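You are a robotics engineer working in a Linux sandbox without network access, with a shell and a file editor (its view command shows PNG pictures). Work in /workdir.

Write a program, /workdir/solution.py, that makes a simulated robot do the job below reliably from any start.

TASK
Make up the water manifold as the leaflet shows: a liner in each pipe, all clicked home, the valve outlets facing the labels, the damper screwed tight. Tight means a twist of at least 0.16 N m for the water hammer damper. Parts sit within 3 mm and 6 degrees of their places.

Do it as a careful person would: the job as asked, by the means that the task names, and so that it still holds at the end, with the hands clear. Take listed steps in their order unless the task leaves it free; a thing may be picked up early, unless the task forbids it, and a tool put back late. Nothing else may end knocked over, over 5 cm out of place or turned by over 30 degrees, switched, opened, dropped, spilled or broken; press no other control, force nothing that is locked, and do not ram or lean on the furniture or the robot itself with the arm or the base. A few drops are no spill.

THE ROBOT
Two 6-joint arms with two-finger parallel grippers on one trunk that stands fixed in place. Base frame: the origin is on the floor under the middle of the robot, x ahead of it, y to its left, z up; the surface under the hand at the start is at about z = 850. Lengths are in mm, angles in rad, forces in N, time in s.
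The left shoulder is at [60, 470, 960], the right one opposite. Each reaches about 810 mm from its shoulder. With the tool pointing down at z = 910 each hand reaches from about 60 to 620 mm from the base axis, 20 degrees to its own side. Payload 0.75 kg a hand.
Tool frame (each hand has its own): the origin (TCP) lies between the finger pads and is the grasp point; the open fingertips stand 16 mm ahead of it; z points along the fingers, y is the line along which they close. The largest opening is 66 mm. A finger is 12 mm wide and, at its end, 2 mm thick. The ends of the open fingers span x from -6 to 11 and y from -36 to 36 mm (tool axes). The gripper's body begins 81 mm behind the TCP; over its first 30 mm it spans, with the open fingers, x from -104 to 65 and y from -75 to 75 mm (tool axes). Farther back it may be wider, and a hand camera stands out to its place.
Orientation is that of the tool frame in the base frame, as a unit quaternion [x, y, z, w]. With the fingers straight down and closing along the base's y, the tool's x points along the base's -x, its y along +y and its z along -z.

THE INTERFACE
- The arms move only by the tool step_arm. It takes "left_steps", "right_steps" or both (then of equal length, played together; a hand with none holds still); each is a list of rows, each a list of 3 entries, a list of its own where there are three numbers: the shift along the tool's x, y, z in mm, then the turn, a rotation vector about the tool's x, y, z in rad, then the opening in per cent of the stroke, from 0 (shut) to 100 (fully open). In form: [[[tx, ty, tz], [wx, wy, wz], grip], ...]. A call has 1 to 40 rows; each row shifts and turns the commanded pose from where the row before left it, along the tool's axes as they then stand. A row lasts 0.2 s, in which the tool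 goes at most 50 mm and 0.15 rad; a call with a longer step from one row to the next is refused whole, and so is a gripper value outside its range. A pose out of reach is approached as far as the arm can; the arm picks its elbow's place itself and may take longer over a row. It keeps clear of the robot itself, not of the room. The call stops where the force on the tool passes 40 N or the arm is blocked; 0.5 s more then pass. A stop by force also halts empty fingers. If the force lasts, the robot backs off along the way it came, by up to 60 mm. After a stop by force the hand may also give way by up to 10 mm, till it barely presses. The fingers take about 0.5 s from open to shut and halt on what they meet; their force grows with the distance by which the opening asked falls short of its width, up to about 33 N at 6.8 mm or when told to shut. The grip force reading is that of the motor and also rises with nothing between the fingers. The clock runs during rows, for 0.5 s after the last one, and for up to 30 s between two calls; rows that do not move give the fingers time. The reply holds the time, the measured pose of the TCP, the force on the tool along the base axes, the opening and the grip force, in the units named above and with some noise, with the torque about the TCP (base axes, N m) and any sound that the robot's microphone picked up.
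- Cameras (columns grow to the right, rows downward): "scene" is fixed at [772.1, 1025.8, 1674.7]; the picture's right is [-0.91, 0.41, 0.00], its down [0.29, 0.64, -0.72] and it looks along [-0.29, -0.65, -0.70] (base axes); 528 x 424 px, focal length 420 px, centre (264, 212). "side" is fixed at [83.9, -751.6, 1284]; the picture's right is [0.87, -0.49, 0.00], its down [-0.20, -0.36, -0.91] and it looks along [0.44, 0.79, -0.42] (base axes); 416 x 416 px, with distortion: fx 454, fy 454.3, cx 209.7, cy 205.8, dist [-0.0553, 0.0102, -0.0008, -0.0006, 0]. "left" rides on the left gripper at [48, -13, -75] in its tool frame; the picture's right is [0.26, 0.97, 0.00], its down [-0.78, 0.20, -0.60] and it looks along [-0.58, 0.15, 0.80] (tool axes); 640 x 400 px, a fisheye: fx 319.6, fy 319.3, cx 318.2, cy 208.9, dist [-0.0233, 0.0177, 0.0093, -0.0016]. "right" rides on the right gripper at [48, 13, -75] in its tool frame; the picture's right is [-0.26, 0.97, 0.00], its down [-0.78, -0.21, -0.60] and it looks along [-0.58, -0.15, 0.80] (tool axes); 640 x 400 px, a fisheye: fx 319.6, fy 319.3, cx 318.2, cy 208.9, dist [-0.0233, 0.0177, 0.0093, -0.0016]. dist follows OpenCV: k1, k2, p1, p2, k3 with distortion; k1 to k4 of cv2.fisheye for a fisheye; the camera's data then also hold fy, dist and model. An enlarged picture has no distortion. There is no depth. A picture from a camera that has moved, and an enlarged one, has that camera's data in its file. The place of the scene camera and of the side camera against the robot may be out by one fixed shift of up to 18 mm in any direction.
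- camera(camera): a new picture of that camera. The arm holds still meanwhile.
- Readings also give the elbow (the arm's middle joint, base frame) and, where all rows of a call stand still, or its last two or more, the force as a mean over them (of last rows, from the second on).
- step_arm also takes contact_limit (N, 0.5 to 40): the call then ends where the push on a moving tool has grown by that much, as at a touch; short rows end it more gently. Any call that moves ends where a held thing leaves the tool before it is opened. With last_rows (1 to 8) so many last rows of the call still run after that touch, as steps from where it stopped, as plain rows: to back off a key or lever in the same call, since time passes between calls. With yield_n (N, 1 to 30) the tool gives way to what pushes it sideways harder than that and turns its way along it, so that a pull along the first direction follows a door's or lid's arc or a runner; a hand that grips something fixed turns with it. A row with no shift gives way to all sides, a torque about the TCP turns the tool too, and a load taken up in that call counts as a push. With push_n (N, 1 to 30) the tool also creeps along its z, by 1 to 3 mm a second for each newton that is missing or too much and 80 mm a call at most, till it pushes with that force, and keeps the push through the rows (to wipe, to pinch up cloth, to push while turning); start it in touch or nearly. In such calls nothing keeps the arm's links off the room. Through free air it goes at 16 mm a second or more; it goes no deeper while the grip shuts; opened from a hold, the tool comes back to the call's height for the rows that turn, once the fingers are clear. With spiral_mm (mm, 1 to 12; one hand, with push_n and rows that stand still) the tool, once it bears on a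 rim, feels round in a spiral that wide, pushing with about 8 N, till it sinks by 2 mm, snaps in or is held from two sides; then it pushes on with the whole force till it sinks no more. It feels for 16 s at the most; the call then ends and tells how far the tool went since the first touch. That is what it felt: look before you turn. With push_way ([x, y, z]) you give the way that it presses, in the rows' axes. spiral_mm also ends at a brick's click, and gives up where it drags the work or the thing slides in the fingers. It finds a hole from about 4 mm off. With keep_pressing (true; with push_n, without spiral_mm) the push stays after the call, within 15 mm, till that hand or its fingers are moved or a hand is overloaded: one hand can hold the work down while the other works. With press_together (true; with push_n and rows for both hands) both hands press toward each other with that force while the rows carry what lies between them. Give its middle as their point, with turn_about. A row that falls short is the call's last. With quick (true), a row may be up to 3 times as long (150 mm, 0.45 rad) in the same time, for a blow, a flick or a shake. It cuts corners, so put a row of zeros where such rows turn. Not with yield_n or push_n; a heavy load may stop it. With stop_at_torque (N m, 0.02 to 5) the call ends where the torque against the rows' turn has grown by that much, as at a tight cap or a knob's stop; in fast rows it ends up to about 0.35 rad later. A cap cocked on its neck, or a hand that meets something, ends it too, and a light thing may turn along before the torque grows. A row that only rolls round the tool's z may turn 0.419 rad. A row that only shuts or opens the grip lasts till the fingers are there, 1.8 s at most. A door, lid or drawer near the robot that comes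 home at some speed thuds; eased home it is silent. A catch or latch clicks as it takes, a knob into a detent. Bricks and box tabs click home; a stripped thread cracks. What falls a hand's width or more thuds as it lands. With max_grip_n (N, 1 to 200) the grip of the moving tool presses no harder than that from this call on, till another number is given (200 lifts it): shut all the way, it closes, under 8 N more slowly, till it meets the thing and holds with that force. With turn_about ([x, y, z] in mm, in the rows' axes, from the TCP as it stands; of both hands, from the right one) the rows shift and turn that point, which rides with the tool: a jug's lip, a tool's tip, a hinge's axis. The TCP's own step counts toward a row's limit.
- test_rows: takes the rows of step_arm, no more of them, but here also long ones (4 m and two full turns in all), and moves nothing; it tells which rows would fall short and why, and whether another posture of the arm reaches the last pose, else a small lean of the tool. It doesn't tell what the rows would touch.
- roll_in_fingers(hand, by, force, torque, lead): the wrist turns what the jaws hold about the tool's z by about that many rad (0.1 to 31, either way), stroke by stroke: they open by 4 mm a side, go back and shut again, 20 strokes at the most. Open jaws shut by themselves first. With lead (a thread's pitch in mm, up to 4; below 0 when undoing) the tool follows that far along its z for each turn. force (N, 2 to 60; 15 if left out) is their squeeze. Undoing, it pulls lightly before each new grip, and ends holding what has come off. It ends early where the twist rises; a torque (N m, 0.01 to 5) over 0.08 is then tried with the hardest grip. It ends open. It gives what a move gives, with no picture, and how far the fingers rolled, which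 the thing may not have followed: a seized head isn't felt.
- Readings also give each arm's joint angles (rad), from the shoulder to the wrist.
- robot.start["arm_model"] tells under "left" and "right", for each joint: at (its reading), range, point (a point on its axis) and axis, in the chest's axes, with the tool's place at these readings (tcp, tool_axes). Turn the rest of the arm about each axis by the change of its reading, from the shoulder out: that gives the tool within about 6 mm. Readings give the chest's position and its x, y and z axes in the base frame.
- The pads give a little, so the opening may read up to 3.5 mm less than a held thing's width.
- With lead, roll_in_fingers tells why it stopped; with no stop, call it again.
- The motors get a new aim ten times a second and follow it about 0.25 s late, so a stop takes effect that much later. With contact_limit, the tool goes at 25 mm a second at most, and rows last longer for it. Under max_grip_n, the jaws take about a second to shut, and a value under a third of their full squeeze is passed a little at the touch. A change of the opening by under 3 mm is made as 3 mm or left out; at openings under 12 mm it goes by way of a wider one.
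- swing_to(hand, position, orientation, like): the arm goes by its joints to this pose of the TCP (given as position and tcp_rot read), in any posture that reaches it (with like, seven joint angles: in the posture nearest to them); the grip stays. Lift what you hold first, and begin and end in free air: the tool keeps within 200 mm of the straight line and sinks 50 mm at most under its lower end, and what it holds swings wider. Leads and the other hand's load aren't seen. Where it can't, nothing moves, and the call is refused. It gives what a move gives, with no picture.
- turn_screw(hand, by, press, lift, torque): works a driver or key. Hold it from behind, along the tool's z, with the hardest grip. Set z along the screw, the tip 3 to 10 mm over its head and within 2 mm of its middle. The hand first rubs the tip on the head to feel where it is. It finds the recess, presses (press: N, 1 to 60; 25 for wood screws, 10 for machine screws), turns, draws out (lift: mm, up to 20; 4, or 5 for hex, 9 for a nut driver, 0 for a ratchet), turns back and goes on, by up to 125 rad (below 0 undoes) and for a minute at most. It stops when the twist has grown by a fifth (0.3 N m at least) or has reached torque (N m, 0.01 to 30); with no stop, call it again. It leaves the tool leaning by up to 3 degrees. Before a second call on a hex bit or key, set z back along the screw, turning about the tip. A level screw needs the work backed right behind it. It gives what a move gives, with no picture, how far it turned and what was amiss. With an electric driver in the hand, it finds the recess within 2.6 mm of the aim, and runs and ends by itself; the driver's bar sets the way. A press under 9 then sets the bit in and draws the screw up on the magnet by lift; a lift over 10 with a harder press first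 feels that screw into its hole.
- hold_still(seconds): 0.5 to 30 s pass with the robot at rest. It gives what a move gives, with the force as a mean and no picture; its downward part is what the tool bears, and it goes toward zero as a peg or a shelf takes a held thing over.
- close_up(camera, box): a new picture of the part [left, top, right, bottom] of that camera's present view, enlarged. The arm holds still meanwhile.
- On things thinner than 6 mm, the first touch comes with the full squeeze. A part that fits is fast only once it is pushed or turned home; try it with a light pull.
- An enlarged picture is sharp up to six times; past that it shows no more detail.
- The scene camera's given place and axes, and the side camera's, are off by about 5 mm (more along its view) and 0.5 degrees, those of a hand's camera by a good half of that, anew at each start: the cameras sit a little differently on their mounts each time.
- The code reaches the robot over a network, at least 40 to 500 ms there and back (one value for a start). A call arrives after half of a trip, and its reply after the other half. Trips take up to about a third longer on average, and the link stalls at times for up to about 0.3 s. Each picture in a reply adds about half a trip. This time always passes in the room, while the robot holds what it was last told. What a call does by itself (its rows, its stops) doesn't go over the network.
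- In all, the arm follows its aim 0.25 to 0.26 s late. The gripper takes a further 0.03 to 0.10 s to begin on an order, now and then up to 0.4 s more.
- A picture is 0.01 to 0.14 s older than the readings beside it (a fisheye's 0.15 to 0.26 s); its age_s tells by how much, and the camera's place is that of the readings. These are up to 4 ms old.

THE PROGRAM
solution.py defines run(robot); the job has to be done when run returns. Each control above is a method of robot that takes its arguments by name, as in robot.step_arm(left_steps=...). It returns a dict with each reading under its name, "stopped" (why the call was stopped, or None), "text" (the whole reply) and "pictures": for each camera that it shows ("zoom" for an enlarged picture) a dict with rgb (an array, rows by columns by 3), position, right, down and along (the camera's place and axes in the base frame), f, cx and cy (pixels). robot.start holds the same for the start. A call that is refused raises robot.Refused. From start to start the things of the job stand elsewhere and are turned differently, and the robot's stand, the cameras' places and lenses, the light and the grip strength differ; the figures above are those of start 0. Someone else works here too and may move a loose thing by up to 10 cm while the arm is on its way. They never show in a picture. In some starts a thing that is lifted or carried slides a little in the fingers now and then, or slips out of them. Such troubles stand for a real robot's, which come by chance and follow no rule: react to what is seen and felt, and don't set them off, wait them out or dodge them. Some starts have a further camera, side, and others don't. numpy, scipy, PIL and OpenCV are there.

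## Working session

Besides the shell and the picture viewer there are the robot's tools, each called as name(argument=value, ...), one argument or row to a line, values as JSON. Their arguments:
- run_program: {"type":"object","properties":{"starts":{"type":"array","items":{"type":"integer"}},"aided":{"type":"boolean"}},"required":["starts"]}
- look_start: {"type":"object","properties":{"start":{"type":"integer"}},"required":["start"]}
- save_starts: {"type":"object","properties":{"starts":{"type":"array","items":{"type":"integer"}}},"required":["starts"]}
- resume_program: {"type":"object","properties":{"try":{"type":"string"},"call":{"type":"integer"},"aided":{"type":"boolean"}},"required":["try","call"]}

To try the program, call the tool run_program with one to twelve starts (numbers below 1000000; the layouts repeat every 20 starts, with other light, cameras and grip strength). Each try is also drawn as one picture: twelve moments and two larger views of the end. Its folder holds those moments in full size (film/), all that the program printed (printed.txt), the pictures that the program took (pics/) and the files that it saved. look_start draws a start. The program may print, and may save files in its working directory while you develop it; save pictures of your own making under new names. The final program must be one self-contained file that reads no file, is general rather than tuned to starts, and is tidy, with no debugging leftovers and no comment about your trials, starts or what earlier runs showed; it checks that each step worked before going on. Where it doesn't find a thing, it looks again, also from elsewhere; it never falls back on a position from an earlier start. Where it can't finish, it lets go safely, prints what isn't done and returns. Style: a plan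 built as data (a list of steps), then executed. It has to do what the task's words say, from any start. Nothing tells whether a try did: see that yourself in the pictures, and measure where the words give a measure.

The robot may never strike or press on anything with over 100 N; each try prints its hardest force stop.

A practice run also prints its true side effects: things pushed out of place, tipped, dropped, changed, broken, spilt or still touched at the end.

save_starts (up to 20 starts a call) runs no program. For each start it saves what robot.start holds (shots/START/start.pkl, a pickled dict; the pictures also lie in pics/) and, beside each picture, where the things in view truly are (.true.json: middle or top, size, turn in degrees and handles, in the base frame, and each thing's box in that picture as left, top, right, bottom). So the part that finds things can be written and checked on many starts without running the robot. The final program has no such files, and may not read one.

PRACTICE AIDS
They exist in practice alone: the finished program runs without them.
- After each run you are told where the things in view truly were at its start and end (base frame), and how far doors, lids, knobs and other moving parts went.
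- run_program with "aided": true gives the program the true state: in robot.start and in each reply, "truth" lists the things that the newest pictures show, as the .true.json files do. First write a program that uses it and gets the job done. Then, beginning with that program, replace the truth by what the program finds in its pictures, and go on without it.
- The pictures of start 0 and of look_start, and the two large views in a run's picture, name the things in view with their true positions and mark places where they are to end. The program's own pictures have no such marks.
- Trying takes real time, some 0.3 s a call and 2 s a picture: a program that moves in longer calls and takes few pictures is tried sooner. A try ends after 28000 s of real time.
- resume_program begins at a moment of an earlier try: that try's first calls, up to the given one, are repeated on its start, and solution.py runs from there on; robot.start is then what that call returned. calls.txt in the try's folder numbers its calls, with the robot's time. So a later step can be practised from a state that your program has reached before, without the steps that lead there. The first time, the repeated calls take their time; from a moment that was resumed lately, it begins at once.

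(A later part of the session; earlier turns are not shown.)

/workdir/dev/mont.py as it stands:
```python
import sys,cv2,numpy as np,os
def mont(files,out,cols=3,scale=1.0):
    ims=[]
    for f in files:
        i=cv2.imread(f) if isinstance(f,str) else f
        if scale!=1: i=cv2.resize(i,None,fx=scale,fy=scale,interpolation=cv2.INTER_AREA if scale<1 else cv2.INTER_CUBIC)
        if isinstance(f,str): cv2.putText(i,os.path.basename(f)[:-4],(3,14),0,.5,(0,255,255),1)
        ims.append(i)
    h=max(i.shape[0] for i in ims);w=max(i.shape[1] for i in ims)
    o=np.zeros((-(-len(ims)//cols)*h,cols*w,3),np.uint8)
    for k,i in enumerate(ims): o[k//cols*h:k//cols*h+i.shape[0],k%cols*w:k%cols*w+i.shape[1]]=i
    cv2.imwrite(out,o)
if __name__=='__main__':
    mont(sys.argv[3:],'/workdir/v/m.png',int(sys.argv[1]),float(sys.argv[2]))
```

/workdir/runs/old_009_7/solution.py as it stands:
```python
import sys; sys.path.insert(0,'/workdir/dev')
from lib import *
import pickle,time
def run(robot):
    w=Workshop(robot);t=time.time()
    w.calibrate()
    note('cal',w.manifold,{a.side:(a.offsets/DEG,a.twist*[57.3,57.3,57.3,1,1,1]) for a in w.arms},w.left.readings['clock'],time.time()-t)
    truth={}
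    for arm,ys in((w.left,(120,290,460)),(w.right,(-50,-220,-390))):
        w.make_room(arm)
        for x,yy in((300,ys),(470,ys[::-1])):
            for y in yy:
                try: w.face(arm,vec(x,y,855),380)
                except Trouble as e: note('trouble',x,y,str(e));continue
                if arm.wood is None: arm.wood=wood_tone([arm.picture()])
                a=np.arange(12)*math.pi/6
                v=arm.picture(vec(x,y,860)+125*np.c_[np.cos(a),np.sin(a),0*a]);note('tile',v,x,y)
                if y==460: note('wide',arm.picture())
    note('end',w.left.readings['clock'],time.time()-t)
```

```bash
cd /workdir; cat src/f_calibration.py src/g_finding.py src/h_workshop.py
```

```text
# ---------------------------------------------------------------- calibration

BENCH = 850.0       # about; the calibration finds the level


def adjoint(pose):
    rotation = pose[:3, :3]
    return np.block([[rotation, np.zeros((3, 3))], [np.cross(pose[:3, 3], rotation.T).T, rotation]])


class Calibration:
    """Finds the manifold's pose and each arm's joint and camera errors from views of the manifold."""

    SPREAD = np.r_[[2 * DEG] * 6, [0.3 * DEG] * 3, [2.5] * 3]

    def __init__(self, arms, manifold):
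        self.arms, self.manifold, self.sightings = arms, manifold, []

    def add(self, view, fit):
        camera = inverse(fit.pose) @ view.pose
        lever = adjoint(camera)
        noise = 2 * np.linalg.inv(fit.information + spread(10, 50)) + lever @ np.linalg.inv(spread(0.08, 0.2)) @ lever.T
        seat = inverse(view.arm.chain.pose(view.joints)) @ view.told
        self.sightings.append((view, camera, np.linalg.cholesky(np.linalg.inv(noise)).T, seat))
        self.solve()

    def solve(self):
        def unpack(x):
            errors = dict(zip(self.arms, x[4:].reshape(-1, 12) * self.SPREAD))
            return frame(turn(Z * x[3] * DEG), x[:3]), errors

        def misses(x):
            manifold, errors = unpack(x)
            rows = [x[4:], [(x[2] - BENCH) / 3]]
            for view, camera, weight, seat in self.sightings:
                error = errors[view.arm]
                expected = view.arm.chain.pose(view.joints + error[:6]) @ seat @ from_twist(error[6:])
                rows.append(weight @ to_twist(camera @ inverse(expected) @ manifold))
            return np.concatenate(rows)

        first = np.concatenate([self.manifold[:3, 3], [heading(self.manifold[:3, 0]) / DEG]]
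                               + [np.r_[arm.offsets, arm.twist] / self.SPREAD for arm in self.arms])
        self.manifold, errors = unpack(least_squares(misses, first, loss="soft_l1", f_scale=2, ftol=1e-4).x)
        for arm in self.arms:
            arm.offsets, arm.twist = errors[arm][:6], errors[arm][6:]


# ---------------------------------------------------------------- finding things in pictures

MANIFOLD = Manifold()


def wood_tone(views):
    """The tone of the bench's wood: the commonest warm colour among the brighter pixels."""
    tones = np.vstack([view.tones(2)[::3, ::3].reshape(-1, 3) for view in views])
    tones = tones[tones[:, 0] > np.percentile(tones[:, 0], 45)]
    tone = np.median(tones, axis=0)
    for width in (0.4, 0.25, 0.15):
        tone = np.median(tones[np.linalg.norm((tones - tone)[:, 1:], axis=1) < width], axis=0)
    return tone


def patches(mask, least):
    """The pixels (column, row) of each connected patch of at least that many."""
    count, labels, stats, _ = cv2.connectedComponentsWithStats(mask.astype(np.uint8))
    return [np.argwhere(labels == i)[:, ::-1] for i in range(1, count) if stats[i, cv2.CC_STAT_AREA] >= least]


def colour_mask(view, material):
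    """Where the picture has the hue of a strongly coloured material."""
    hue, expected = (view.tones(1) - view.arm.wood)[..., 1:], MATERIALS[material][0][1:]
    along = hue @ unit(expected)
    return (along > 0.4 * norm(expected)) & (along > 0.9 * np.linalg.norm(hue, axis=-1))


def closed(mask, size):
    size = 2 * int(size / 2) + 1
    return cv2.morphologyEx(mask.astype(np.uint8), cv2.MORPH_CLOSE, cv2.getStructuringElement(cv2.MORPH_ELLIPSE, (size, size)))


def find_manifold(view):
    """The best fit of the manifold to any blue and green patch that lie as its first two labels do."""
    level = BENCH + LABEL_AT[2]
    scale = view.scale_at(view.on_level(view.size / 2, level))
    blues, greens = ([view.on_level(patch, level).mean(0)
                      for patch in patches(closed(colour_mask(view, colour), 14 * scale), 100 * scale ** 2)]
                     for colour in ("blue", "green"))
    best = Fit(None)
    for blue, green in itertools.product(blues, greens):
        if abs(norm(blue - green) - PORT_PITCH) < 18:
            rotation = turn(Z * (heading(blue - green) - math.pi / 2))
            pose = frame(rotation, (blue + green) / 2 - rotation @ (LABEL_AT + Y * 1.5 * PORT_PITCH))
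            for stretch in (-10, 0, 10):
                fit = fit_edges([view], MANIFOLD, shifted(pose, unit(view.eye - green) * stretch), spread(3, 15), 0, 4)
                best = fit if fit.support * fit.count > best.support * best.count else best
    return best


# ---------------------------------------------------------------- the workshop: what is where, and how to move in it

PARKS = {"left": frame(DOWN, (270, 260, 1140)), "right": frame(DOWN, (270, -400, 1140))}
SIGHT = {"left": unit(vec(-0.25, 0.05, 1)), "right": unit(vec(-0.25, -0.05, 1))}    # clear of the fingers, tool axes


class Workshop:
    def __init__(self, robot):
        readings = {k: v for k, v in robot.start.items() if k != "pictures"}
        self.robot = robot
        self.left, self.right = self.arms = [Arm(robot, side, readings) for side in ("left", "right")]
        self.manifold = None
        self.things = []
        self.fixtures = Relief(BENCH)
        self.fixtures.heights[:] = BENCH + 140
        self.fixtures.add_slab(np.array([(190, 380), (900, 380), (900, 900), (190, 900)]), BENCH + 270)

    @property
    def level(self):
        return self.fixtures.level

    def relief(self, without=None):
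        relief = self.fixtures.copy()
        for thing in self.things:
            if thing is not without and thing.holder is None:
                relief.add_points(carry(thing.pose, thing.shape.skin[0]))
        return relief

    # -- moving

    def clearance(self, arm, joints, relief, load=()):
        """The least height of the hand, its load (tool axes) and the forearm over what stands on the bench."""
        pose, _, points = arm.chain.links(joints)
        body = carry(pose, np.vstack([hand_points(arm.opening), *load]))
        forearm = np.linspace(points[2], points[4], 12)[:, None] + 40 * np.array([X, -X, Y, -Y, -Z])
        return relief.gap(np.vstack([body, forearm.reshape(-1, 3)]))

    def route(self, arm, goal):
        """Waypoints to the goal's joint angles that keep the hand clear, by way of higher ones if need be."""
        relief, load = self.relief().grown(10), arm.load_points()
        needed = min(15, *(self.clearance(arm, joints, relief, load) - 2 for joints in (arm.joints, goal)))

        def raised(joints, height):
            pose = arm.chain.pose(joints)
            for rise in range(15, height + 1, 15):
                higher = arm.chain.solve(shifted(pose, Z * rise), joints)
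                if higher is None:
                    return
                joints = higher
                yield joints

        heights = (0, 30, 60, 105, 150, 210)
        for first, last in sorted(itertools.product(heights, heights), key=sum):
            up, down = [arm.joints, *raised(arm.joints, first)], [goal, *raised(goal, last)]
            across = np.linspace(up[-1], down[-1], 2 + int(np.abs(up[-1] - down[-1]).max() / 0.04))
            if all(self.clearance(arm, joints, relief, load) >= needed for joints in across):
                return up[1:] + down[::-1]
        raise Trouble("no free way for the hand")

    def travel(self, arm, goal, speed=45.0):
        """Take the arm to these joint angles through free air."""
        if arm.follow(self.route(arm, goal), speed)["stopped"]:
            raise Trouble("the arm was stopped on its way")

    def make_room(self, arm):
        """Move the other arm out of this one's way."""
        other = self.right if arm is self.left else self.left
        if (other.pose[1, 3] - PARKS[other.side][1, 3]) * np.sign(PARKS[other.side][1, 3]) < -30:
            self.travel(other, other.reach(PARKS[other.side]))

    def viewpoints(self, arm, target, distance, leans, rolls, asides=(0,)):
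        """Joint angles, clear of everything, from which the camera sees the target past the fingers."""
        relief, load, found = self.relief().grown(16), arm.load_points(), []
        outward = turn(Z * heading(target - arm.chain.points[1]))
        for lean, aside, roll in itertools.product(leans, asides, rolls):
            rotation = outward @ turn(X * aside * DEG) @ turn(-Y * lean * DEG) @ turn(Z * roll * DEG) @ DOWN
            joints = arm.reach(frame(rotation, target - rotation @ (SIGHT[arm.side] * distance + arm.mount[:3, 3])))
            if joints is not None and self.clearance(arm, joints, relief, load) > 20:
                found.append(joints)
        return found

    def face(self, arm, target, distance):
        """Bring the camera to about that distance from the target, looking as steeply as it can."""
        def cost(joints):
            slant = angle(arm.chain.pose(joints)[:3, :3] @ SIGHT[arm.side], -Z)
            return slant + 0.25 * np.abs(joints - arm.joints).max()

        for stretch in (1, 1.25, 1.6):
            choices = self.viewpoints(arm, target, distance * stretch, range(-14, 60, 12), (0, -35, 35, -70, 70))
            if choices:
                return self.travel(arm, min(choices, key=cost))
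        raise Trouble("no place to look from")

    # -- calibration

    def calibrate(self):
        self.make_room(self.left)
        for spot in ((340, 180), (340, 60), (340, 300), (460, 180), (340, -120)):
            self.face(self.left, vec(*spot, BENCH), 360)
            view = self.left.picture(circle(vec(*spot, BENCH), 170))
            self.left.wood = wood_tone([view])
            fit = find_manifold(view)
            if fit.support > 0.5 and fit.count > 250:
                break
        else:
            raise Trouble("the manifold was not found")
        calibration = Calibration(self.arms, frame(turn(Z * heading(fit.pose[:3, 0])), np.r_[fit.pose[:2, 3], BENCH]))
        calibration.add(view, fit)
        for arm, count in ((self.right, 7), (self.left, 9)):
            self.make_room(arm)
            self.sight_manifold(arm, calibration, count)
        self.manifold = calibration.manifold
        self.calibration = calibration

    def sight_manifold(self, arm, calibration, count):
        """Look at the manifold from postures that differ as much as they can."""
        choices = []
        for along, distance in itertools.product((-50, 50), (250, 330) if arm is self.left else (260, 340, 420)):
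            target = carry(calibration.manifold, (-20, along, 45))
            choices += [(joints, along) for joints in self.viewpoints(
                arm, target, distance, (-15, 5, 25, 45), (0, -50, 50, -100, 100), (0, -25, 25))]
        weights, chosen = vec(2, 1.5, 1.5, 1, 1.5, 0.7), [min(choices, key=lambda c: norm(c[0] - arm.joints))]
        while len(chosen) < count:
            chosen.append(max(choices, key=lambda c: min(norm((c[0] - other[0]) * weights) for other in chosen)))
        seen = 0
        while chosen:
            joints, along = chosen.pop(int(np.argmin([np.abs(c[0] - arm.joints).max() for c in chosen])))
            self.travel(arm, joints)
            corners = carry(calibration.manifold, [(x, along + y, z) for x, z in ((-55, 18), (12, 75)) for y in (-95, 95)])
            view = arm.picture(corners, 5 if seen else 25)
            reach, slack = (40, 4) if seen == 0 else (20, 3) if seen < 3 else (10, 2)
            fit = fit_edges([view], MANIFOLD, calibration.manifold, spread(slack * 0.6, reach * 0.6), reach, slack)
            note("sight", view, fit)
            if fit.support > 0.6 and fit.count > 150:
                calibration.add(view, fit)
                seen += 1
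        if seen < 4:
            raise Trouble(f"the {arm.side} camera did not see the manifold well enough")
```

```bash
cd /workdir; cat dev/lib.py dev/exp.py dev/show.py; cat solution.py
```

```text
"""loads the sources as one module; note() is the development log"""
import glob as _g, pickle as _p, os as _o, time as _t
for _f in sorted(_g.glob('/workdir/src/*.py')):
    exec(compile(open(_f).read(),_f,'exec'),globals())
np.set_printoptions(linewidth=200,suppress=True,precision=2)
_N=[0]
def pack(v):
    d={k:x for k,x in v.__dict__.items() if k not in('blurred','arm','rgb','screens')}
    d['jpg']=cv2.imencode('.png',v.rgb[:,:,::-1])[1];d['side']=v.arm.side if hasattr(v,'arm') else None;d['wood']=getattr(getattr(v,'arm',None),'wood',None)
    return d
class _A: pass
def unpack(d):
    v=View.__new__(View);v.__dict__.update(d);v.rgb=np.ascontiguousarray(cv2.imdecode(d['jpg'],1)[:,:,::-1]);v.blurred={};v.screens=[];v.arm=_A();v.arm.side=d['side'];v.arm.wood=d['wood'];return v
def note(tag,*items):
    _N[0]+=1;out=[];txt=[]
    for i in items:
        if isinstance(i,View): out.append(pack(i));txt.append('view')
        elif isinstance(i,Fit): out.append(i.__dict__);txt.append(f'fit {i.support:.2f}/{i.count}')
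        else: out.append(i);txt.append(str(i) if not isinstance(i,float) else f'{i:.2f}')
    with open('notes.pkl','ab') as f: _p.dump((_N[0],tag,out),f)
    with open('notes.txt','a') as f: print(_N[0],tag,*[t[:300].replace('\n',' ') for t in txt],file=f)
def notes(d,*tags):
    out=[]
    with open(d+'/notes.pkl','rb') as f:
        while True:
            try: n,tag,items=_p.load(f)
            except EOFError: return out
            if not tags or tag in tags:
                out.append((n,tag,[unpack(i) if isinstance(i,dict) and 'jpg' in i else Fit(**i) if isinstance(i,dict) and 'support' in i else i for i in items]))
def tw(M): return to_twist(M)*[57.3,57.3,57.3,1,1,1]
def overlay(v,shape,pose,im=None,col=(255,0,255)):
    im=np.ascontiguousarray(v.rgb[:,:,::-1]).copy() if im is None else im
    for u in Outline(v,shape,pose).pixels:
        cv2.circle(im,(int(round(u[0]*16)),int(round(u[1]*16))),14,col,-1,cv2.LINE_AA,4)
    return im

_call=Arm.call
CALLS=[0]
def _counted(self,control,**a):
    r=_call(self,control,**a);CALLS[0]+=1
    if control not in('camera','close_up','test_rows'):
        t=r['text'];extra=[l for l in t.split('\n') if not l.startswith(('left_','right_','chest','clock','left joints','right joints','stops so far'))]
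        with open('moves.txt','a') as f: print(CALLS[0],self.side,control,{k:v for k,v in a.items() if not k.endswith('steps')},len(a.get(self.side+'_steps',[])),'t',r.get('clock'),self.pose[:3,3],'F',r.get(self.side+'_contact_force'),'op',r.get(self.side+'_opening'),r.get(self.side+'_grasp_force'),'STOP '+str(r['stopped']) if r['stopped'] else '',' | '.join(extra)[:400],file=f)
    return r
Arm.call=_counted
import copyreg as _c
def checkpoint(w,name):
    rb=w.robot;w.robot=None
    for a in w.arms: a.robot=None
    _p.dump((CALLS[0],w),open(f'cp_{name}.pkl','wb'));note('checkpoint',name,CALLS[0]);w.robot=rb
    for a in w.arms: a.robot=rb
def restore(robot,path):
    CALLS[0],w=_p.load(open(path,'rb'));w.robot=robot
    for a in w.arms: a.robot=robot
    w.left.readings.update({k:v for k,v in robot.start.items() if k not in('pictures',)})
    for t in w.things: t.shape=SHAPES[t.kind]
    return w
"""helpers for physics experiments on start 0"""
from lib import *
@dataclass(eq=False)
class Thing:
    kind:str; pose:np.ndarray; holder:object=None; seat:np.ndarray=None; port:str=None
    def __post_init__(s): s.shape=SHAPES[s.kind]
import lib; lib.Thing=Thing
def setup(robot):
    w=Workshop(robot)
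    w.manifold=frame(turn(Z*-4.3*DEG),[322.7,146.0,850.5])
    for a,o,t in((w.left,[0.92,0.13,-0.51,-2.59,1.88,-1.53],[-0.11,-0.42,-0.23,-0.15,-1.67,-1.88]),(w.right,[1.45,0.38,-0.22,-3.24,0.46,3.52],[0.01,-0.15,0.01,-3.43,0.52,-0.49])):
        a.offsets=vec(*o)*DEG;a.twist=vec(*t)*[DEG,DEG,DEG,1,1,1];a.wood=vec(5.25,.3,.5)
    w.fixtures=Relief(850.5)
    L=frame(turn(Z*4.5*DEG),[248.5,440.5,850])
    for x in range(0,152,4): w.fixtures.add_slab(carry(L,[(x,0,0),(x+8,0,0),(x+8,440,0),(x,440,0)]),850+x*268/148+8)
    w.fixtures.add_slab(carry(w.manifold,[(-15,-165,0),(15,-165,0),(15,165,0),(-15,165,0)]),925)
    def up(k,x,y,z=0): w.things.append(Thing(k,frame(None,[x,y,850.5+z])))
    def ly(k,x,y,hd,roll=0):
        sh=SHAPES[k];R=turn(Z*hd*DEG)@turn(Y*math.pi/2)@turn(Z*roll*DEG);w.things.append(Thing(k,frame(R,vec(x,y,850.5+sh.radius)-R[:,2]*sh.length/2)))
    up('long pipe',396,403,6);up('short pipe',352,403,6);up('short pipe',308,403,6)
    for p in((410,156),(405,259),(503,159),(464,165)): up('liner',*p)
    up('blue wheel',414,95);up('green wheel',320,-373);up('yellow wheel',304,-86)
    ly('valve',376,-298,8,90);ly('valve',280,-192,-19,90);ly('stop end',387,-374,16);ly('damper',375,-188,-44)
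    return w
def settle(arm,goal,tol=.5,tries=6,log=True):
    for i in range(tries):
        e=to_twist(inverse(arm.pose)@goal)
        if log: note('settle',i,goal[:3,3]-arm.pose[:3,3],e[:3]/DEG)
        if norm(e[3:])<tol and norm(e[:3])<.8*DEG: break
        arm.play([e])
def top_grasp(t,at,yaw,lean=0):
    """tool pose over an upright thing"""
    return frame(turn(Z*yaw)@turn(Y*lean)@DOWN,carry(t.pose,Z*at))
def look_fit(arm,t,prior,reach=6,shape=None,tag='look'):
    shape=shape or t.shape
    v=arm.picture(carry(t.pose,shape.skin[0][::9]),reach+3)
    f=fit_edges([v],shape,t.pose,prior,reach,1.5);note(tag,v,f,t.kind,tw(inverse(t.pose)@f.pose));return f
def pick(w,arm,t,G,width,back=45,force=None):
    w.make_room(arm)
    arm.grip=100*min(66,width+16)/66
    rel=inverse(t.pose)@G
    w.travel(arm,arm.reach(shifted(G,Z*back-G[:3,0]*12)))
    f=look_fit(arm,t,spread((.3,.3,5) if t.pose[2,2]>.9 else 3,(6,6,2) if t.pose[2,2]>.9 else 6))
    d=carry(f.pose,rel[:3,3])-G[:3,3];t.pose=f.pose
    G=shifted(G,d) if t.pose[2,2]>.9 else f.pose@rel
    arm.glide(shifted(G,Z*22));settle(arm,shifted(G,Z*22),1,3)
    arm.glide(G,12);settle(arm,G,1,3)
    arm.set_opening(0,**({'max_grip_n':force} if force else {}))
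    t.holder=arm;arm.held=t;t.seat=inverse(arm.pose)@t.pose;note('gripped',t.kind,arm.opening,arm.read('grasp_force'),tw(t.seat))
def in_hand(arm):
    t=arm.held;t.pose=arm.pose@t.seat
    f=look_fit(arm,t,spread(3,2),2,t.shape.aloft(),'in hand');t.seat=inverse(arm.pose)@f.pose;note('seat',t.seat[:3,3],t.seat[:3,2]);return f
def truth(arm,kind):
    r=arm.call('camera',camera='scene')
    note('truth',[(x['name'],x.get('middle'),x.get('size')) for x in r['truth'] if kind in x['name']])
STIFF=vec(43,265,227,10,37,10)*1000
def give(arm,point,force):
    """row that makes the arm push with this force at the point without moving"""
    q=arm.joints;T,ax,pt=arm.chain.links(q)
    return to_twist(inverse(T)@arm.chain.pose(q+np.cross(ax,point-pt)@force/STIFF))
def heard(r): return [l for l in r['text'].split('\n') if l.startswith('heard')]
def enter(arm,G,tip,tol=.6,depth=4):
    """G: tool pose with the tip (tool axes) at the mouth"""
    mouth=carry(G,tip);waits=0;arm.glide(shifted(G,Z*8),20);blocked=0
    for i in range(30):
        off=carry(arm.pose,tip)-mouth;F=arm.read('contact_force');note('enter',off,F,to_twist(inverse(arm.pose)@G)[:3]/DEG)
        if off[2]<-depth: return True
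        if F[2]>9: return False
        step=2.2
        if -.5<off[2]<3.5 and norm(off[:2])>tol and waits<6: step=0;waits+=1
        e=to_twist(inverse(arm.pose)@shifted(G,Z*off[2]))*(.8 if off[2]>-1 else .3)
        arm.play([e+np.r_[0,0,0,arm.pose[:3,:3].T@(-Z*step)]])
def press(arm,G,tip,top=36,step=5):
    mouth=carry(G,tip)
    for i in range(16):
        p=carry(arm.pose,tip);F=arm.read('contact_force')
        if F[2]>top-2: return False
        e=to_twist(inverse(arm.pose)@shifted(G,Z*(p-mouth)[2]))*.3
        r=arm.play([e+give(arm,p,-Z*min(step,top-F[2]))]);note('press',carry(arm.pose,tip)-mouth,arm.read('contact_force'),to_twist(inverse(arm.pose)@G)[:3]/DEG,heard(r),bool(r['stopped']))
        if heard(r): return True
        if r['stopped']: return False
def relax(arm,tip):
    F=arm.read('contact_force')
    arm.play([give(arm,carry(arm.pose,tip),Z*(F[2]+1))]);note('relax',arm.read('contact_force'))
def upright(t,yaw,P):
    R=turn(Z*yaw)@DOWN;R=turn_onto(R@t.seat[:3,2],Z)@R
    return frame(R,P-R@t.seat[:3,3])
def top_push(a,top,yaw,width=0,x=1.7):
    G=frame(turn(Z*yaw)@DOWN);tip=vec(x,0,16);G[:3,3]=top-G[:3,:3]@tip
    a.glide(shifted(a.pose,Z*(G[2,3]+10-a.pose[2,3])));a.set_opening(width);enter(a,G,tip,.8,0);ok=press(a,G,tip);relax(a,tip);return ok
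from scipy.spatial import cKDTree
def side_grasp(t,at):
    """vertical tool over a lying thing, camera toward its top"""
    ax=t.pose[:3,2];P=carry(t.pose,Z*at);P[2]=max(P[2],850.5+18.5)
    return frame(turn(Z*(heading(ax)+math.pi))@DOWN,P)
def hand_over(w,t,at,width,spins):
    g,k=w.right,w.left;best=None;relief=w.relief().grown(15)
    giver=inverse(t.seat)
    for spin in spins:
        taker=frame(turn(Z*spin)@DOWN,Z*at)
        gap=cKDTree(carry(giver,hand_points(g.opening+14))).query(carry(taker,hand_points(width+14)))[0].min()
        for x,y,z,yaw,tilt in itertools.product((270,320),(-50,0,50),(1000,1050),range(50,131,20),(35,45,55,65)):
            R=turn(Z*yaw*DEG)@turn(-Y*tilt*DEG)@turn(Z*math.pi)@DOWN
            H=frame(R@t.seat[:3,:3],(x,y,z))
            qs=[g.reach(H@giver),k.reach(H@taker),k.reach(H@frame(None,Z*60)@taker),g.reach(H@giver@frame(None,-Z*50))]
            if any(q is None for q in qs) or min(w.clearance(a,q,relief) for a,q in zip((g,k,k,g),qs))<20: continue
            cost=sum(abs(q[4]-1.2)+.3*abs(q[3])+.1*abs(q[5])+max(0,.9-q[2]) for q in qs)
            if best is None or cost<best[0]: best=(cost,H,taker,qs,gap,(x,y,z,yaw,tilt,spin))
    cost,H,taker,qs,gap,par=best;note('meet',cost,gap,par,qs[0],qs[1])
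    w.travel(g,qs[0]);in_hand(g);t.pose=g.pose@t.seat
    k.grip=100*(width+16)/66
    far=t.pose@frame(None,Z*60)@taker
    w.travel(k,k.reach(far))
    f=look_fit(k,t,spread(2,4),6,t.shape.aloft(),'taker');t.pose=f.pose
    G=t.pose@taker
    k.glide(t.pose@frame(None,Z*25)@taker);settle(k,t.pose@frame(None,Z*25)@taker,1.2,3);k.glide(G,12);settle(k,G,1.2,3)
    note('pic',k.picture());k.call('camera',camera='side')
    k.set_opening(0);note('both',k.opening,k.read('contact_force'),g.read('contact_force'))
    t.seat=inverse(k.pose)@t.pose;t.holder=k;k.held=t;g.held=None
    g.set_opening(g.opening+16);g.glide(g.pose@frame(None,-Z*55));w.make_room(k)
    in_hand(k)
def fit_on(w,a,t,base,z,yaw,depth,exact=False):
    P=carry(base.pose,Z*z)
    def goal(P):
        if exact: return frame(turn(Z*(heading(w.manifold[:3,0])+math.pi)),P)@inverse(t.seat)
        return upright(t,yaw,P)
    G=goal(P);w.travel(a,a.reach(shifted(G,Z*25-G[:3,0]*20)));in_hand(a)
    v=a.picture(circle(P,20));v.screens=[(t.shape,a.pose@t.seat)]
    f=fit_edges([v],base.shape,base.pose,spread(.3,(3,3,.7)),4,1.5);note('target',v,f,base.kind,tw(inverse(base.pose)@f.pose))
    P=carry(f.pose,Z*z);G=goal(P);tip=t.seat[:3,3]
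    ok=enter(a,G,tip,.7);note('pic',a.picture(circle(P,26)))
    if ok:
        a.glide(shifted(G,-Z*(depth-2)),10);ok=press(a,G,tip,33)
    t.pose=a.pose@t.seat;relax(a,tip);a.set_opening(a.opening+16);a.held=t.holder=None;a.glide(shifted(a.pose,Z*45))
    look_fit(a,t,spread(2,3),4,t.shape.aloft())
    return ok
"""show.py RUN n n n ... : montage of noted views with their fits"""
import sys;sys.path.insert(0,'/workdir/dev')
from lib import *
from mont import mont
d=sys.argv[1];sel=sys.argv[4:];outs=[]
for n,tag,it in notes(d):
    if (str(n) in sel or tag in sel) and it and isinstance(it[0],View):
        v=it[0];im=v.rgb[:,:,::-1].copy()
        if len(it)>1 and isinstance(it[1],Fit) and it[1].pose is not None:
            k=it[2] if len(it)>2 and isinstance(it[2],str) else None
            sh=SHAPES.get(k) or globals().get('OTHER',{}).get(k) or (MANIFOLD.collet if tag=='port' else MANIFOLD)
            im=overlay(v,sh,it[1].pose,im)
        cv2.putText(im,f'{n} {tag}',(5,25),0,.9,(0,255,255),2);outs.append(im)
mont(outs,'/workdir/v/m.png',int(sys.argv[2]),float(sys.argv[3]))
import sys; sys.path.insert(0,'/workdir/dev')
from exp import *
def run(robot):
    w=setup(robot);a=w.left;r=w.right
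    t=w.things[13];t.pose=shifted(t.pose,vec(-3,-3,0))
    pick(w,r,t,side_grasp(t,36),31);r.glide(shifted(r.pose,Z*50),15);in_hand(r)
    ax=t.seat[:3,:3].T@Y
    hand_over(w,t,70,31,(heading(ax),heading(ax)+math.pi))
    P=carry(w.manifold,(0,-120,74));G=upright(t,-30*DEG,P)
    w.travel(a,a.reach(shifted(G,Z*25-G[:3,0]*25)));in_hand(a)
    v=a.picture(carry(w.manifold,[(x,y,z) for x,z in((-55,18),(15,75)) for y in(-140,-40)]));v.screens=[(t.shape,a.pose@t.seat)]
    f=fit_edges([v],MANIFOLD,w.manifold,spread(.2,(2,2,1)),4,1.5);note('man',v,f,tw(inverse(w.manifold)@f.pose))
    P=carry(f.pose,(0,-120,74));note('pic',a.picture(circle(P,20)))
    w.G=G=upright(t,-30*DEG,P);tip=t.seat[:3,3];checkpoint(w,'hover')
    enter(a,G,tip,.6,14);checkpoint(w,'in');note('pic',a.picture(circle(P,30)))
    for i in range(5):
        rr=a.call('roll_in_fingers',hand='left',by=6.3,force=25,torque=.2,lead=1.5);note('roll',carry(a.pose,tip)-P,a.read('contact_force'),a.read('torque'))
        f=look_fit(a,Thing('damper',frame(None,P-Z*6)),spread(1,(2,2,6)),4,t.shape.aloft())
```

```bash
cd /workdir; ls runs; ls runs/017_start0; tail -25 runs/017_start0/moves.txt | cut -c1-600; tail -22 runs/017_start0/notes.txt | cut -c1-200; ls v | head -50
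```

```text
002_start2
003_start1
004_start0
005_start0
006_start0
006_start9
007_start0
008_start0
009_start11
009_start13
009_start14
009_start17
009_start19
009_start2
009_start7
010_start0
011_start0
012_start0
013_start0
014_start0
015_start0
016_start0
017_start0
calls.txt
cp_hover.pkl
cp_in.pkl
film
film.png
moves.txt
notes.pkl
notes.txt
pics
printed.txt
solution.py
15 left step_arm {} 8 t 27.1 [ 285.89   26.61 1151.35] F [-2.4, 4.4, -2.4] op 47.2 0.1  
17 left step_arm {} 4 t 28.9 [ 297.54   -1.93 1123.82] F [0.5, -0.2, 2.5] op 47.2 0.1  
18 left step_arm {} 1 t 29.9 [ 297.22   -0.99 1112.86] F [2.7, -3.2, 2.2] op 47.2 0.0  
19 left step_arm {} 1 t 30.8 [ 296.01    1.12 1111.  ] F [-0.7, 1.6, -5.0] op 47.2 0.1  
20 left step_arm {} 1 t 31.7 [ 295.41    0.64 1112.45] F [0.4, -1.8, -3.9] op 47.2 0.0  
21 left step_arm {} 4 t 33.2 [ 300.29  -10.97 1112.14] F [-1.9, 5.4, -2.3] op 47.2 0.1  
22 left step_arm {} 1 t 34.2 [ 304.31  -13.35 1098.95] F [-2.9, 6.0, -3.1] op 47.2 0.0  
23 left step_arm {} 1 t 35.1 [ 302.37  -13.91 1098.27] F [-2.7, 3.5, -2.0] op 47.2 0.1  
26 left step_arm {} 1 t 37.3 [ 302.38  -14.1  1098.56] F [0.2, 0.9, 3.6] op 30.4 32.7  
27 right step_arm {} 1 t 38.4 [ 312.1   -34.21 1083.54] F [1.7, 2.0, -3.2] op 46.4 0.0  
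28 right step_arm {} 5 t 40.1 [ 326.87  -76.69 1116.26] F [2.2, 0.5, -3.3] op 46.4 0.1  
29 right step_arm {} 14 t 43.6 [ 269.86 -400.31 1142.22] F [4.4, 1.5, 3.7] op 46.4 0.0  
31 left step_arm {} 11 t 46.8 [ 337.26   11.65 1017.14] F [-4.4, 6.5, 0.0] op 30.4 32.9  
35 left step_arm {} 4 t 49.3 [319.37  23.28 988.08] F [7.4, -12.2, 4.7] op 30.4 33.3  
36 left step_arm {} 1 t 50.2 [315.27  25.29 983.62] F [8.4, -14.5, 1.8] op 30.4 32.7  
37 left step_arm {} 1 t 51.1 [315.06  25.46 983.49] F [7.6, -11.6, 4.1] op 30.4 33.3  
38 left step_arm {} 1 t 52.0 [312.89  25.28 982.99] F [5.4, -7.5, 3.9] op 30.8 32.8  
39 left step_arm {} 1 t 52.8 [312.99  25.35 982.99] F [5.7, -8.6, 6.3] op 30.8 34.0  
40 left step_arm {} 1 t 53.7 [313.    25.37 982.96] F [4.8, -7.5, 7.8] op 30.8 32.9  
41 left step_arm {} 1 t 54.6 [312.96  25.31 982.86] F [3.1, -6.0, 10.0] op 30.8 32.7  
43 left roll_in_fingers {'hand': 'left', 'by': 6.3, 'force': 25, 'torque': 0.2, 'lead': 1.5} 0 t 122.1 [309.25  20.78 986.75] F [0.6, -2.1, 2.6] op 66.0 0.1  fingers rolled: 3.84 | strokes: 5
45 left roll_in_fingers {'hand': 'left', 'by': 6.3, 'force': 25, 'torque': 0.2, 'lead': 1.5} 0 t 161.2 [ 312.46   24.48 1029.68] F [0.6, -1.5, -0.1] op 66.0 0.1 STOP the force on the tool changed by as much as was asked; the commanded pose is now the measured one stopped: the force on the tool changed by as much as was asked; the commanded pose is now the measured one | fingers rolled: 0.017 | strokes: 1
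47 left roll_in_fingers {'hand': 'left', 'by': 6.3, 'force': 25, 'torque': 0.2, 'lead': 1.5} 0 t 165.2 [ 312.37   24.59 1029.97] F [3.8, -5.1, 1.4] op 0.0 23.5 STOP the jaws are shut, and hold nothing fingers rolled: 0.0 | strokes: 0 | stopped: the jaws are shut, and hold nothing
49 left roll_in_fingers {'hand': 'left', 'by': 6.3, 'force': 25, 'torque': 0.2, 'lead': 1.5} 0 t 167.7 [ 312.25   24.55 1030.17] F [4.5, -5.8, 2.4] op 0.0 23.3 STOP the jaws are shut, and hold nothing fingers rolled: 0.0 | strokes: 0 | stopped: the jaws are shut, and hold nothing
51 left roll_in_fingers {'hand': 'left', 'by': 6.3, 'force': 25, 'torque': 0.2, 'lead': 1.5} 0 t 170.3 [ 312.16   24.59 1030.46] F [2.9, -5.1, 1.0] op 0.0 24.0 STOP the jaws are shut, and hold nothing fingers rolled: 0.0 | strokes: 0 | stopped: the jaws are shut, and hold nothing
26 man view fit 0.95/187 [ 0.16 -0.29  0.01 -1.6  -0.21 -0.62]
27 pic view
28 checkpoint hover 34
29 enter [ 4.56 -0.83  2.36] [7.4, -12.2, 4.7] [ 0.33 -0.4   0.11]
30 enter [ 0.45  1.57 -2.08] [8.4, -14.5, 1.8] [ 0.63 -0.59 -0.05]
31 enter [ 0.47  1.16 -2.25] [7.6, -11.6, 4.1] [ 0.27 -0.14  0.02]
32 enter [-1.65  1.11 -2.75] [5.4, -7.5, 3.9] [ 0.38 -0.17 -0.23]
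33 enter [-1.44  1.14 -2.76] [5.7, -8.6, 6.3] [ 0.41 -0.05 -0.24]
34 enter [-1.34  1.   -2.79] [4.8, -7.5, 7.8] [ 0.33  0.09 -0.14]
35 enter [-1.29  0.8  -2.9 ] [3.1, -6.0, 10.0] [ 0.25  0.23 -0.27]
36 checkpoint in 41
37 pic view
38 roll [ -1.33 -10.73   1.17] [0.6, -2.1, 2.6] [0.2, 0.17, 0.01]
39 look view fit 0.79/175 damper [ 0.93  0.9   0.26  0.91 -0.89  5.91]
40 roll [ 4.71 -3.9  44.02] [0.6, -1.5, -0.1] [-0.11, -0.09, 0.04]
41 look view fit 0.80/166 damper [-0.68  1.17 -0.32  0.44  0.71  5.16]
42 roll [ 4.62 -3.78 44.31] [3.8, -5.1, 1.4] [0.03, 0.06, -0.01]
43 look view fit 0.83/138 damper [-0.7   1.16 -0.17  0.4   0.67  5.05]
44 roll [ 4.49 -3.82 44.51] [4.5, -5.8, 2.4] [0.06, 0.07, -0.03]
45 look view fit 0.83/138 damper [-0.7   1.14 -0.21  0.37  0.66  5.  ]
46 roll [ 4.41 -3.78 44.8 ] [2.9, -5.1, 1.0] [0.03, 0.06, -0.02]
47 look view fit 0.83/138 damper [-0.7   1.14 -0.25  0.5   0.58  5.11]
l.png
leaf.png
m.png
sc0.png
sc1.png
```

View /workdir/start0/pics/000_scene.png

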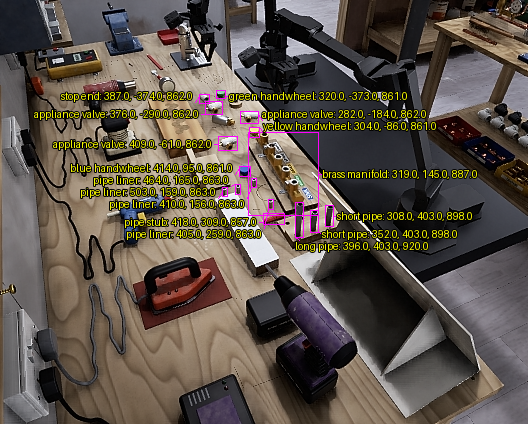

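View /workdir/v/leaf.png

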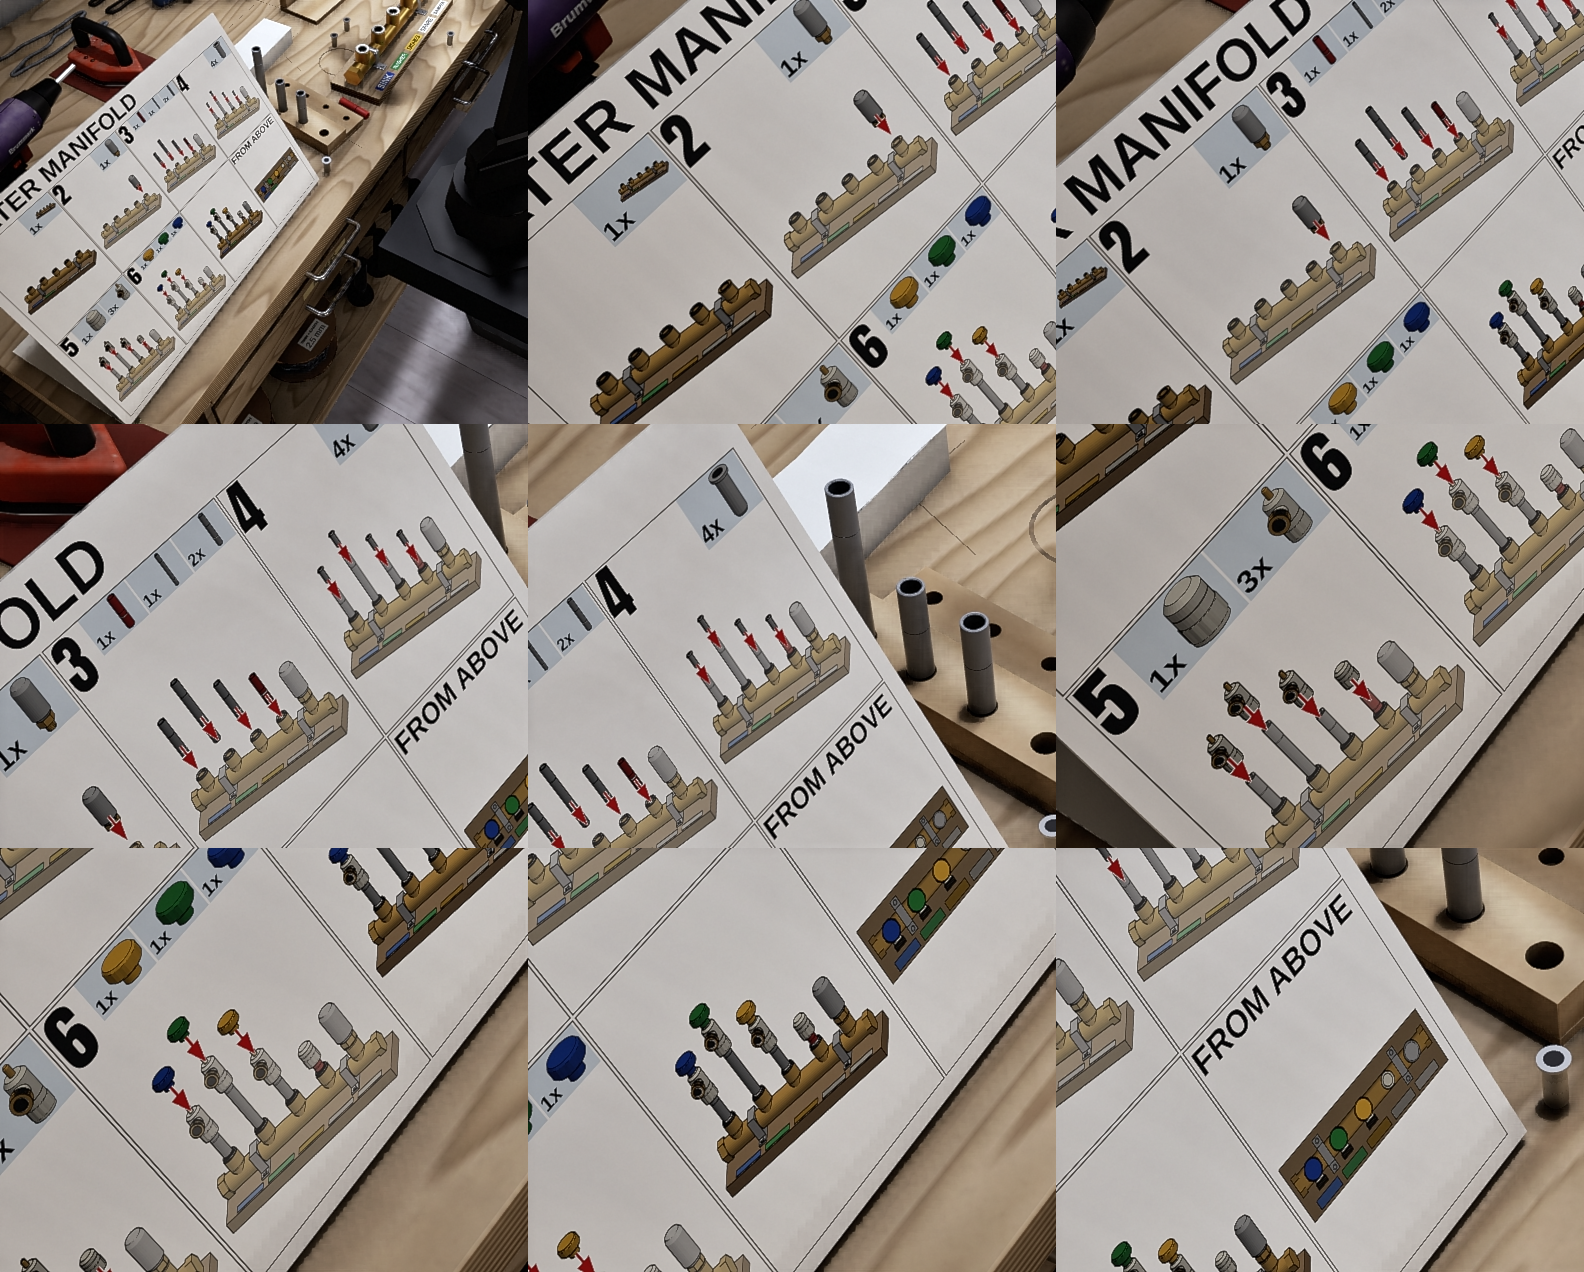

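```bash
cd /workdir; cat runs/017_start0/notes.txt | head -28 | cut -c1-160; python3 dev/show.py runs/017_start0 3 0.6 1 3 27 37 39 41; cat runs/017_start0/printed.txt | head -30
```

```text
1 look view fit 0.59/202 damper [-0.   -1.66 -2.78 -2.72  0.61  4.94]
2 settle 0 [ 3.24 -0.22  3.07] [0.39 0.41 0.11]
3 settle 1 [-0.59  0.18  2.03] [ 0.2  -0.    0.19]
4 settle 2 [-0.6   0.4   1.61] [0.25 0.1  0.18]
5 settle 0 [-2.76 -1.67 -8.17] [-1.08 -0.25 -0.21]
6 settle 1 [-0.25 -0.69  0.41] [-0.01 -0.08  0.1 ]
7 gripped damper 30.40 32.60 [-127.11   -0.37 -127.07  -35.59    0.28    2.13]
8 in hand view fit 0.59/192 damper [-0.48  1.09 -0.39  1.49  0.29  0.47]
9 seat [-35.11  -0.     3.62] [ 1.   -0.    0.02]
10 meet 1.55 17.31 (320, -50, 1050, 110, 55, -1.5644907334675484) [0.74 0.22 1.5  0.97 1.17 1.67] [1.07 0.23 1.25 0.1  1.05 1.39]
11 in hand view fit 0.64/191 damper [ 0.23 -0.46 -0.23  1.71 -0.61  0.22]
12 seat [-34.92   0.62   5.32] [1.   0.   0.01]
13 taker view fit 0.65/156 damper [-4.15  1.54 -0.06 -0.65 -3.82 -4.32]
14 settle 0 [-1.98  2.7  -5.52] [-0.64 -0.18 -0.18]
15 settle 1 [-1.66  1.76  5.45] [0.21 0.04 0.35]
16 settle 2 [-0.44 -0.36  7.3 ] [1.16 0.19 0.22]
17 settle 0 [  2.42  -1.93 -13.51] [-1.77 -0.22 -0.3 ]
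18 settle 1 [-1.6   0.44 -0.33] [-0.13  0.42 -0.09]
19 settle 2 [0.33 1.01 0.36] [ 0.02 -0.28 -0.01]
20 pic view
21 both 30.40 [0.2, 0.9, 3.6] [1.1, 1.1, -4.3]
22 in hand view fit 0.51/155 damper [-0.25 -2.29  1.14  1.36  2.62  2.71]
23 seat [ 1.52  2.11 66.69] [ 0.01 -0.04 -1.  ]
24 in hand view fit 0.66/158 damper [ 1.02  0.55  1.11 -0.25  2.19  4.57]
25 seat [ 3.75  1.65 62.15] [-0.01 -0.03 -1.  ]
26 man view fit 0.95/187 [ 0.16 -0.29  0.01 -1.6  -0.21 -0.62]
27 pic view
28 checkpoint hover 34
```

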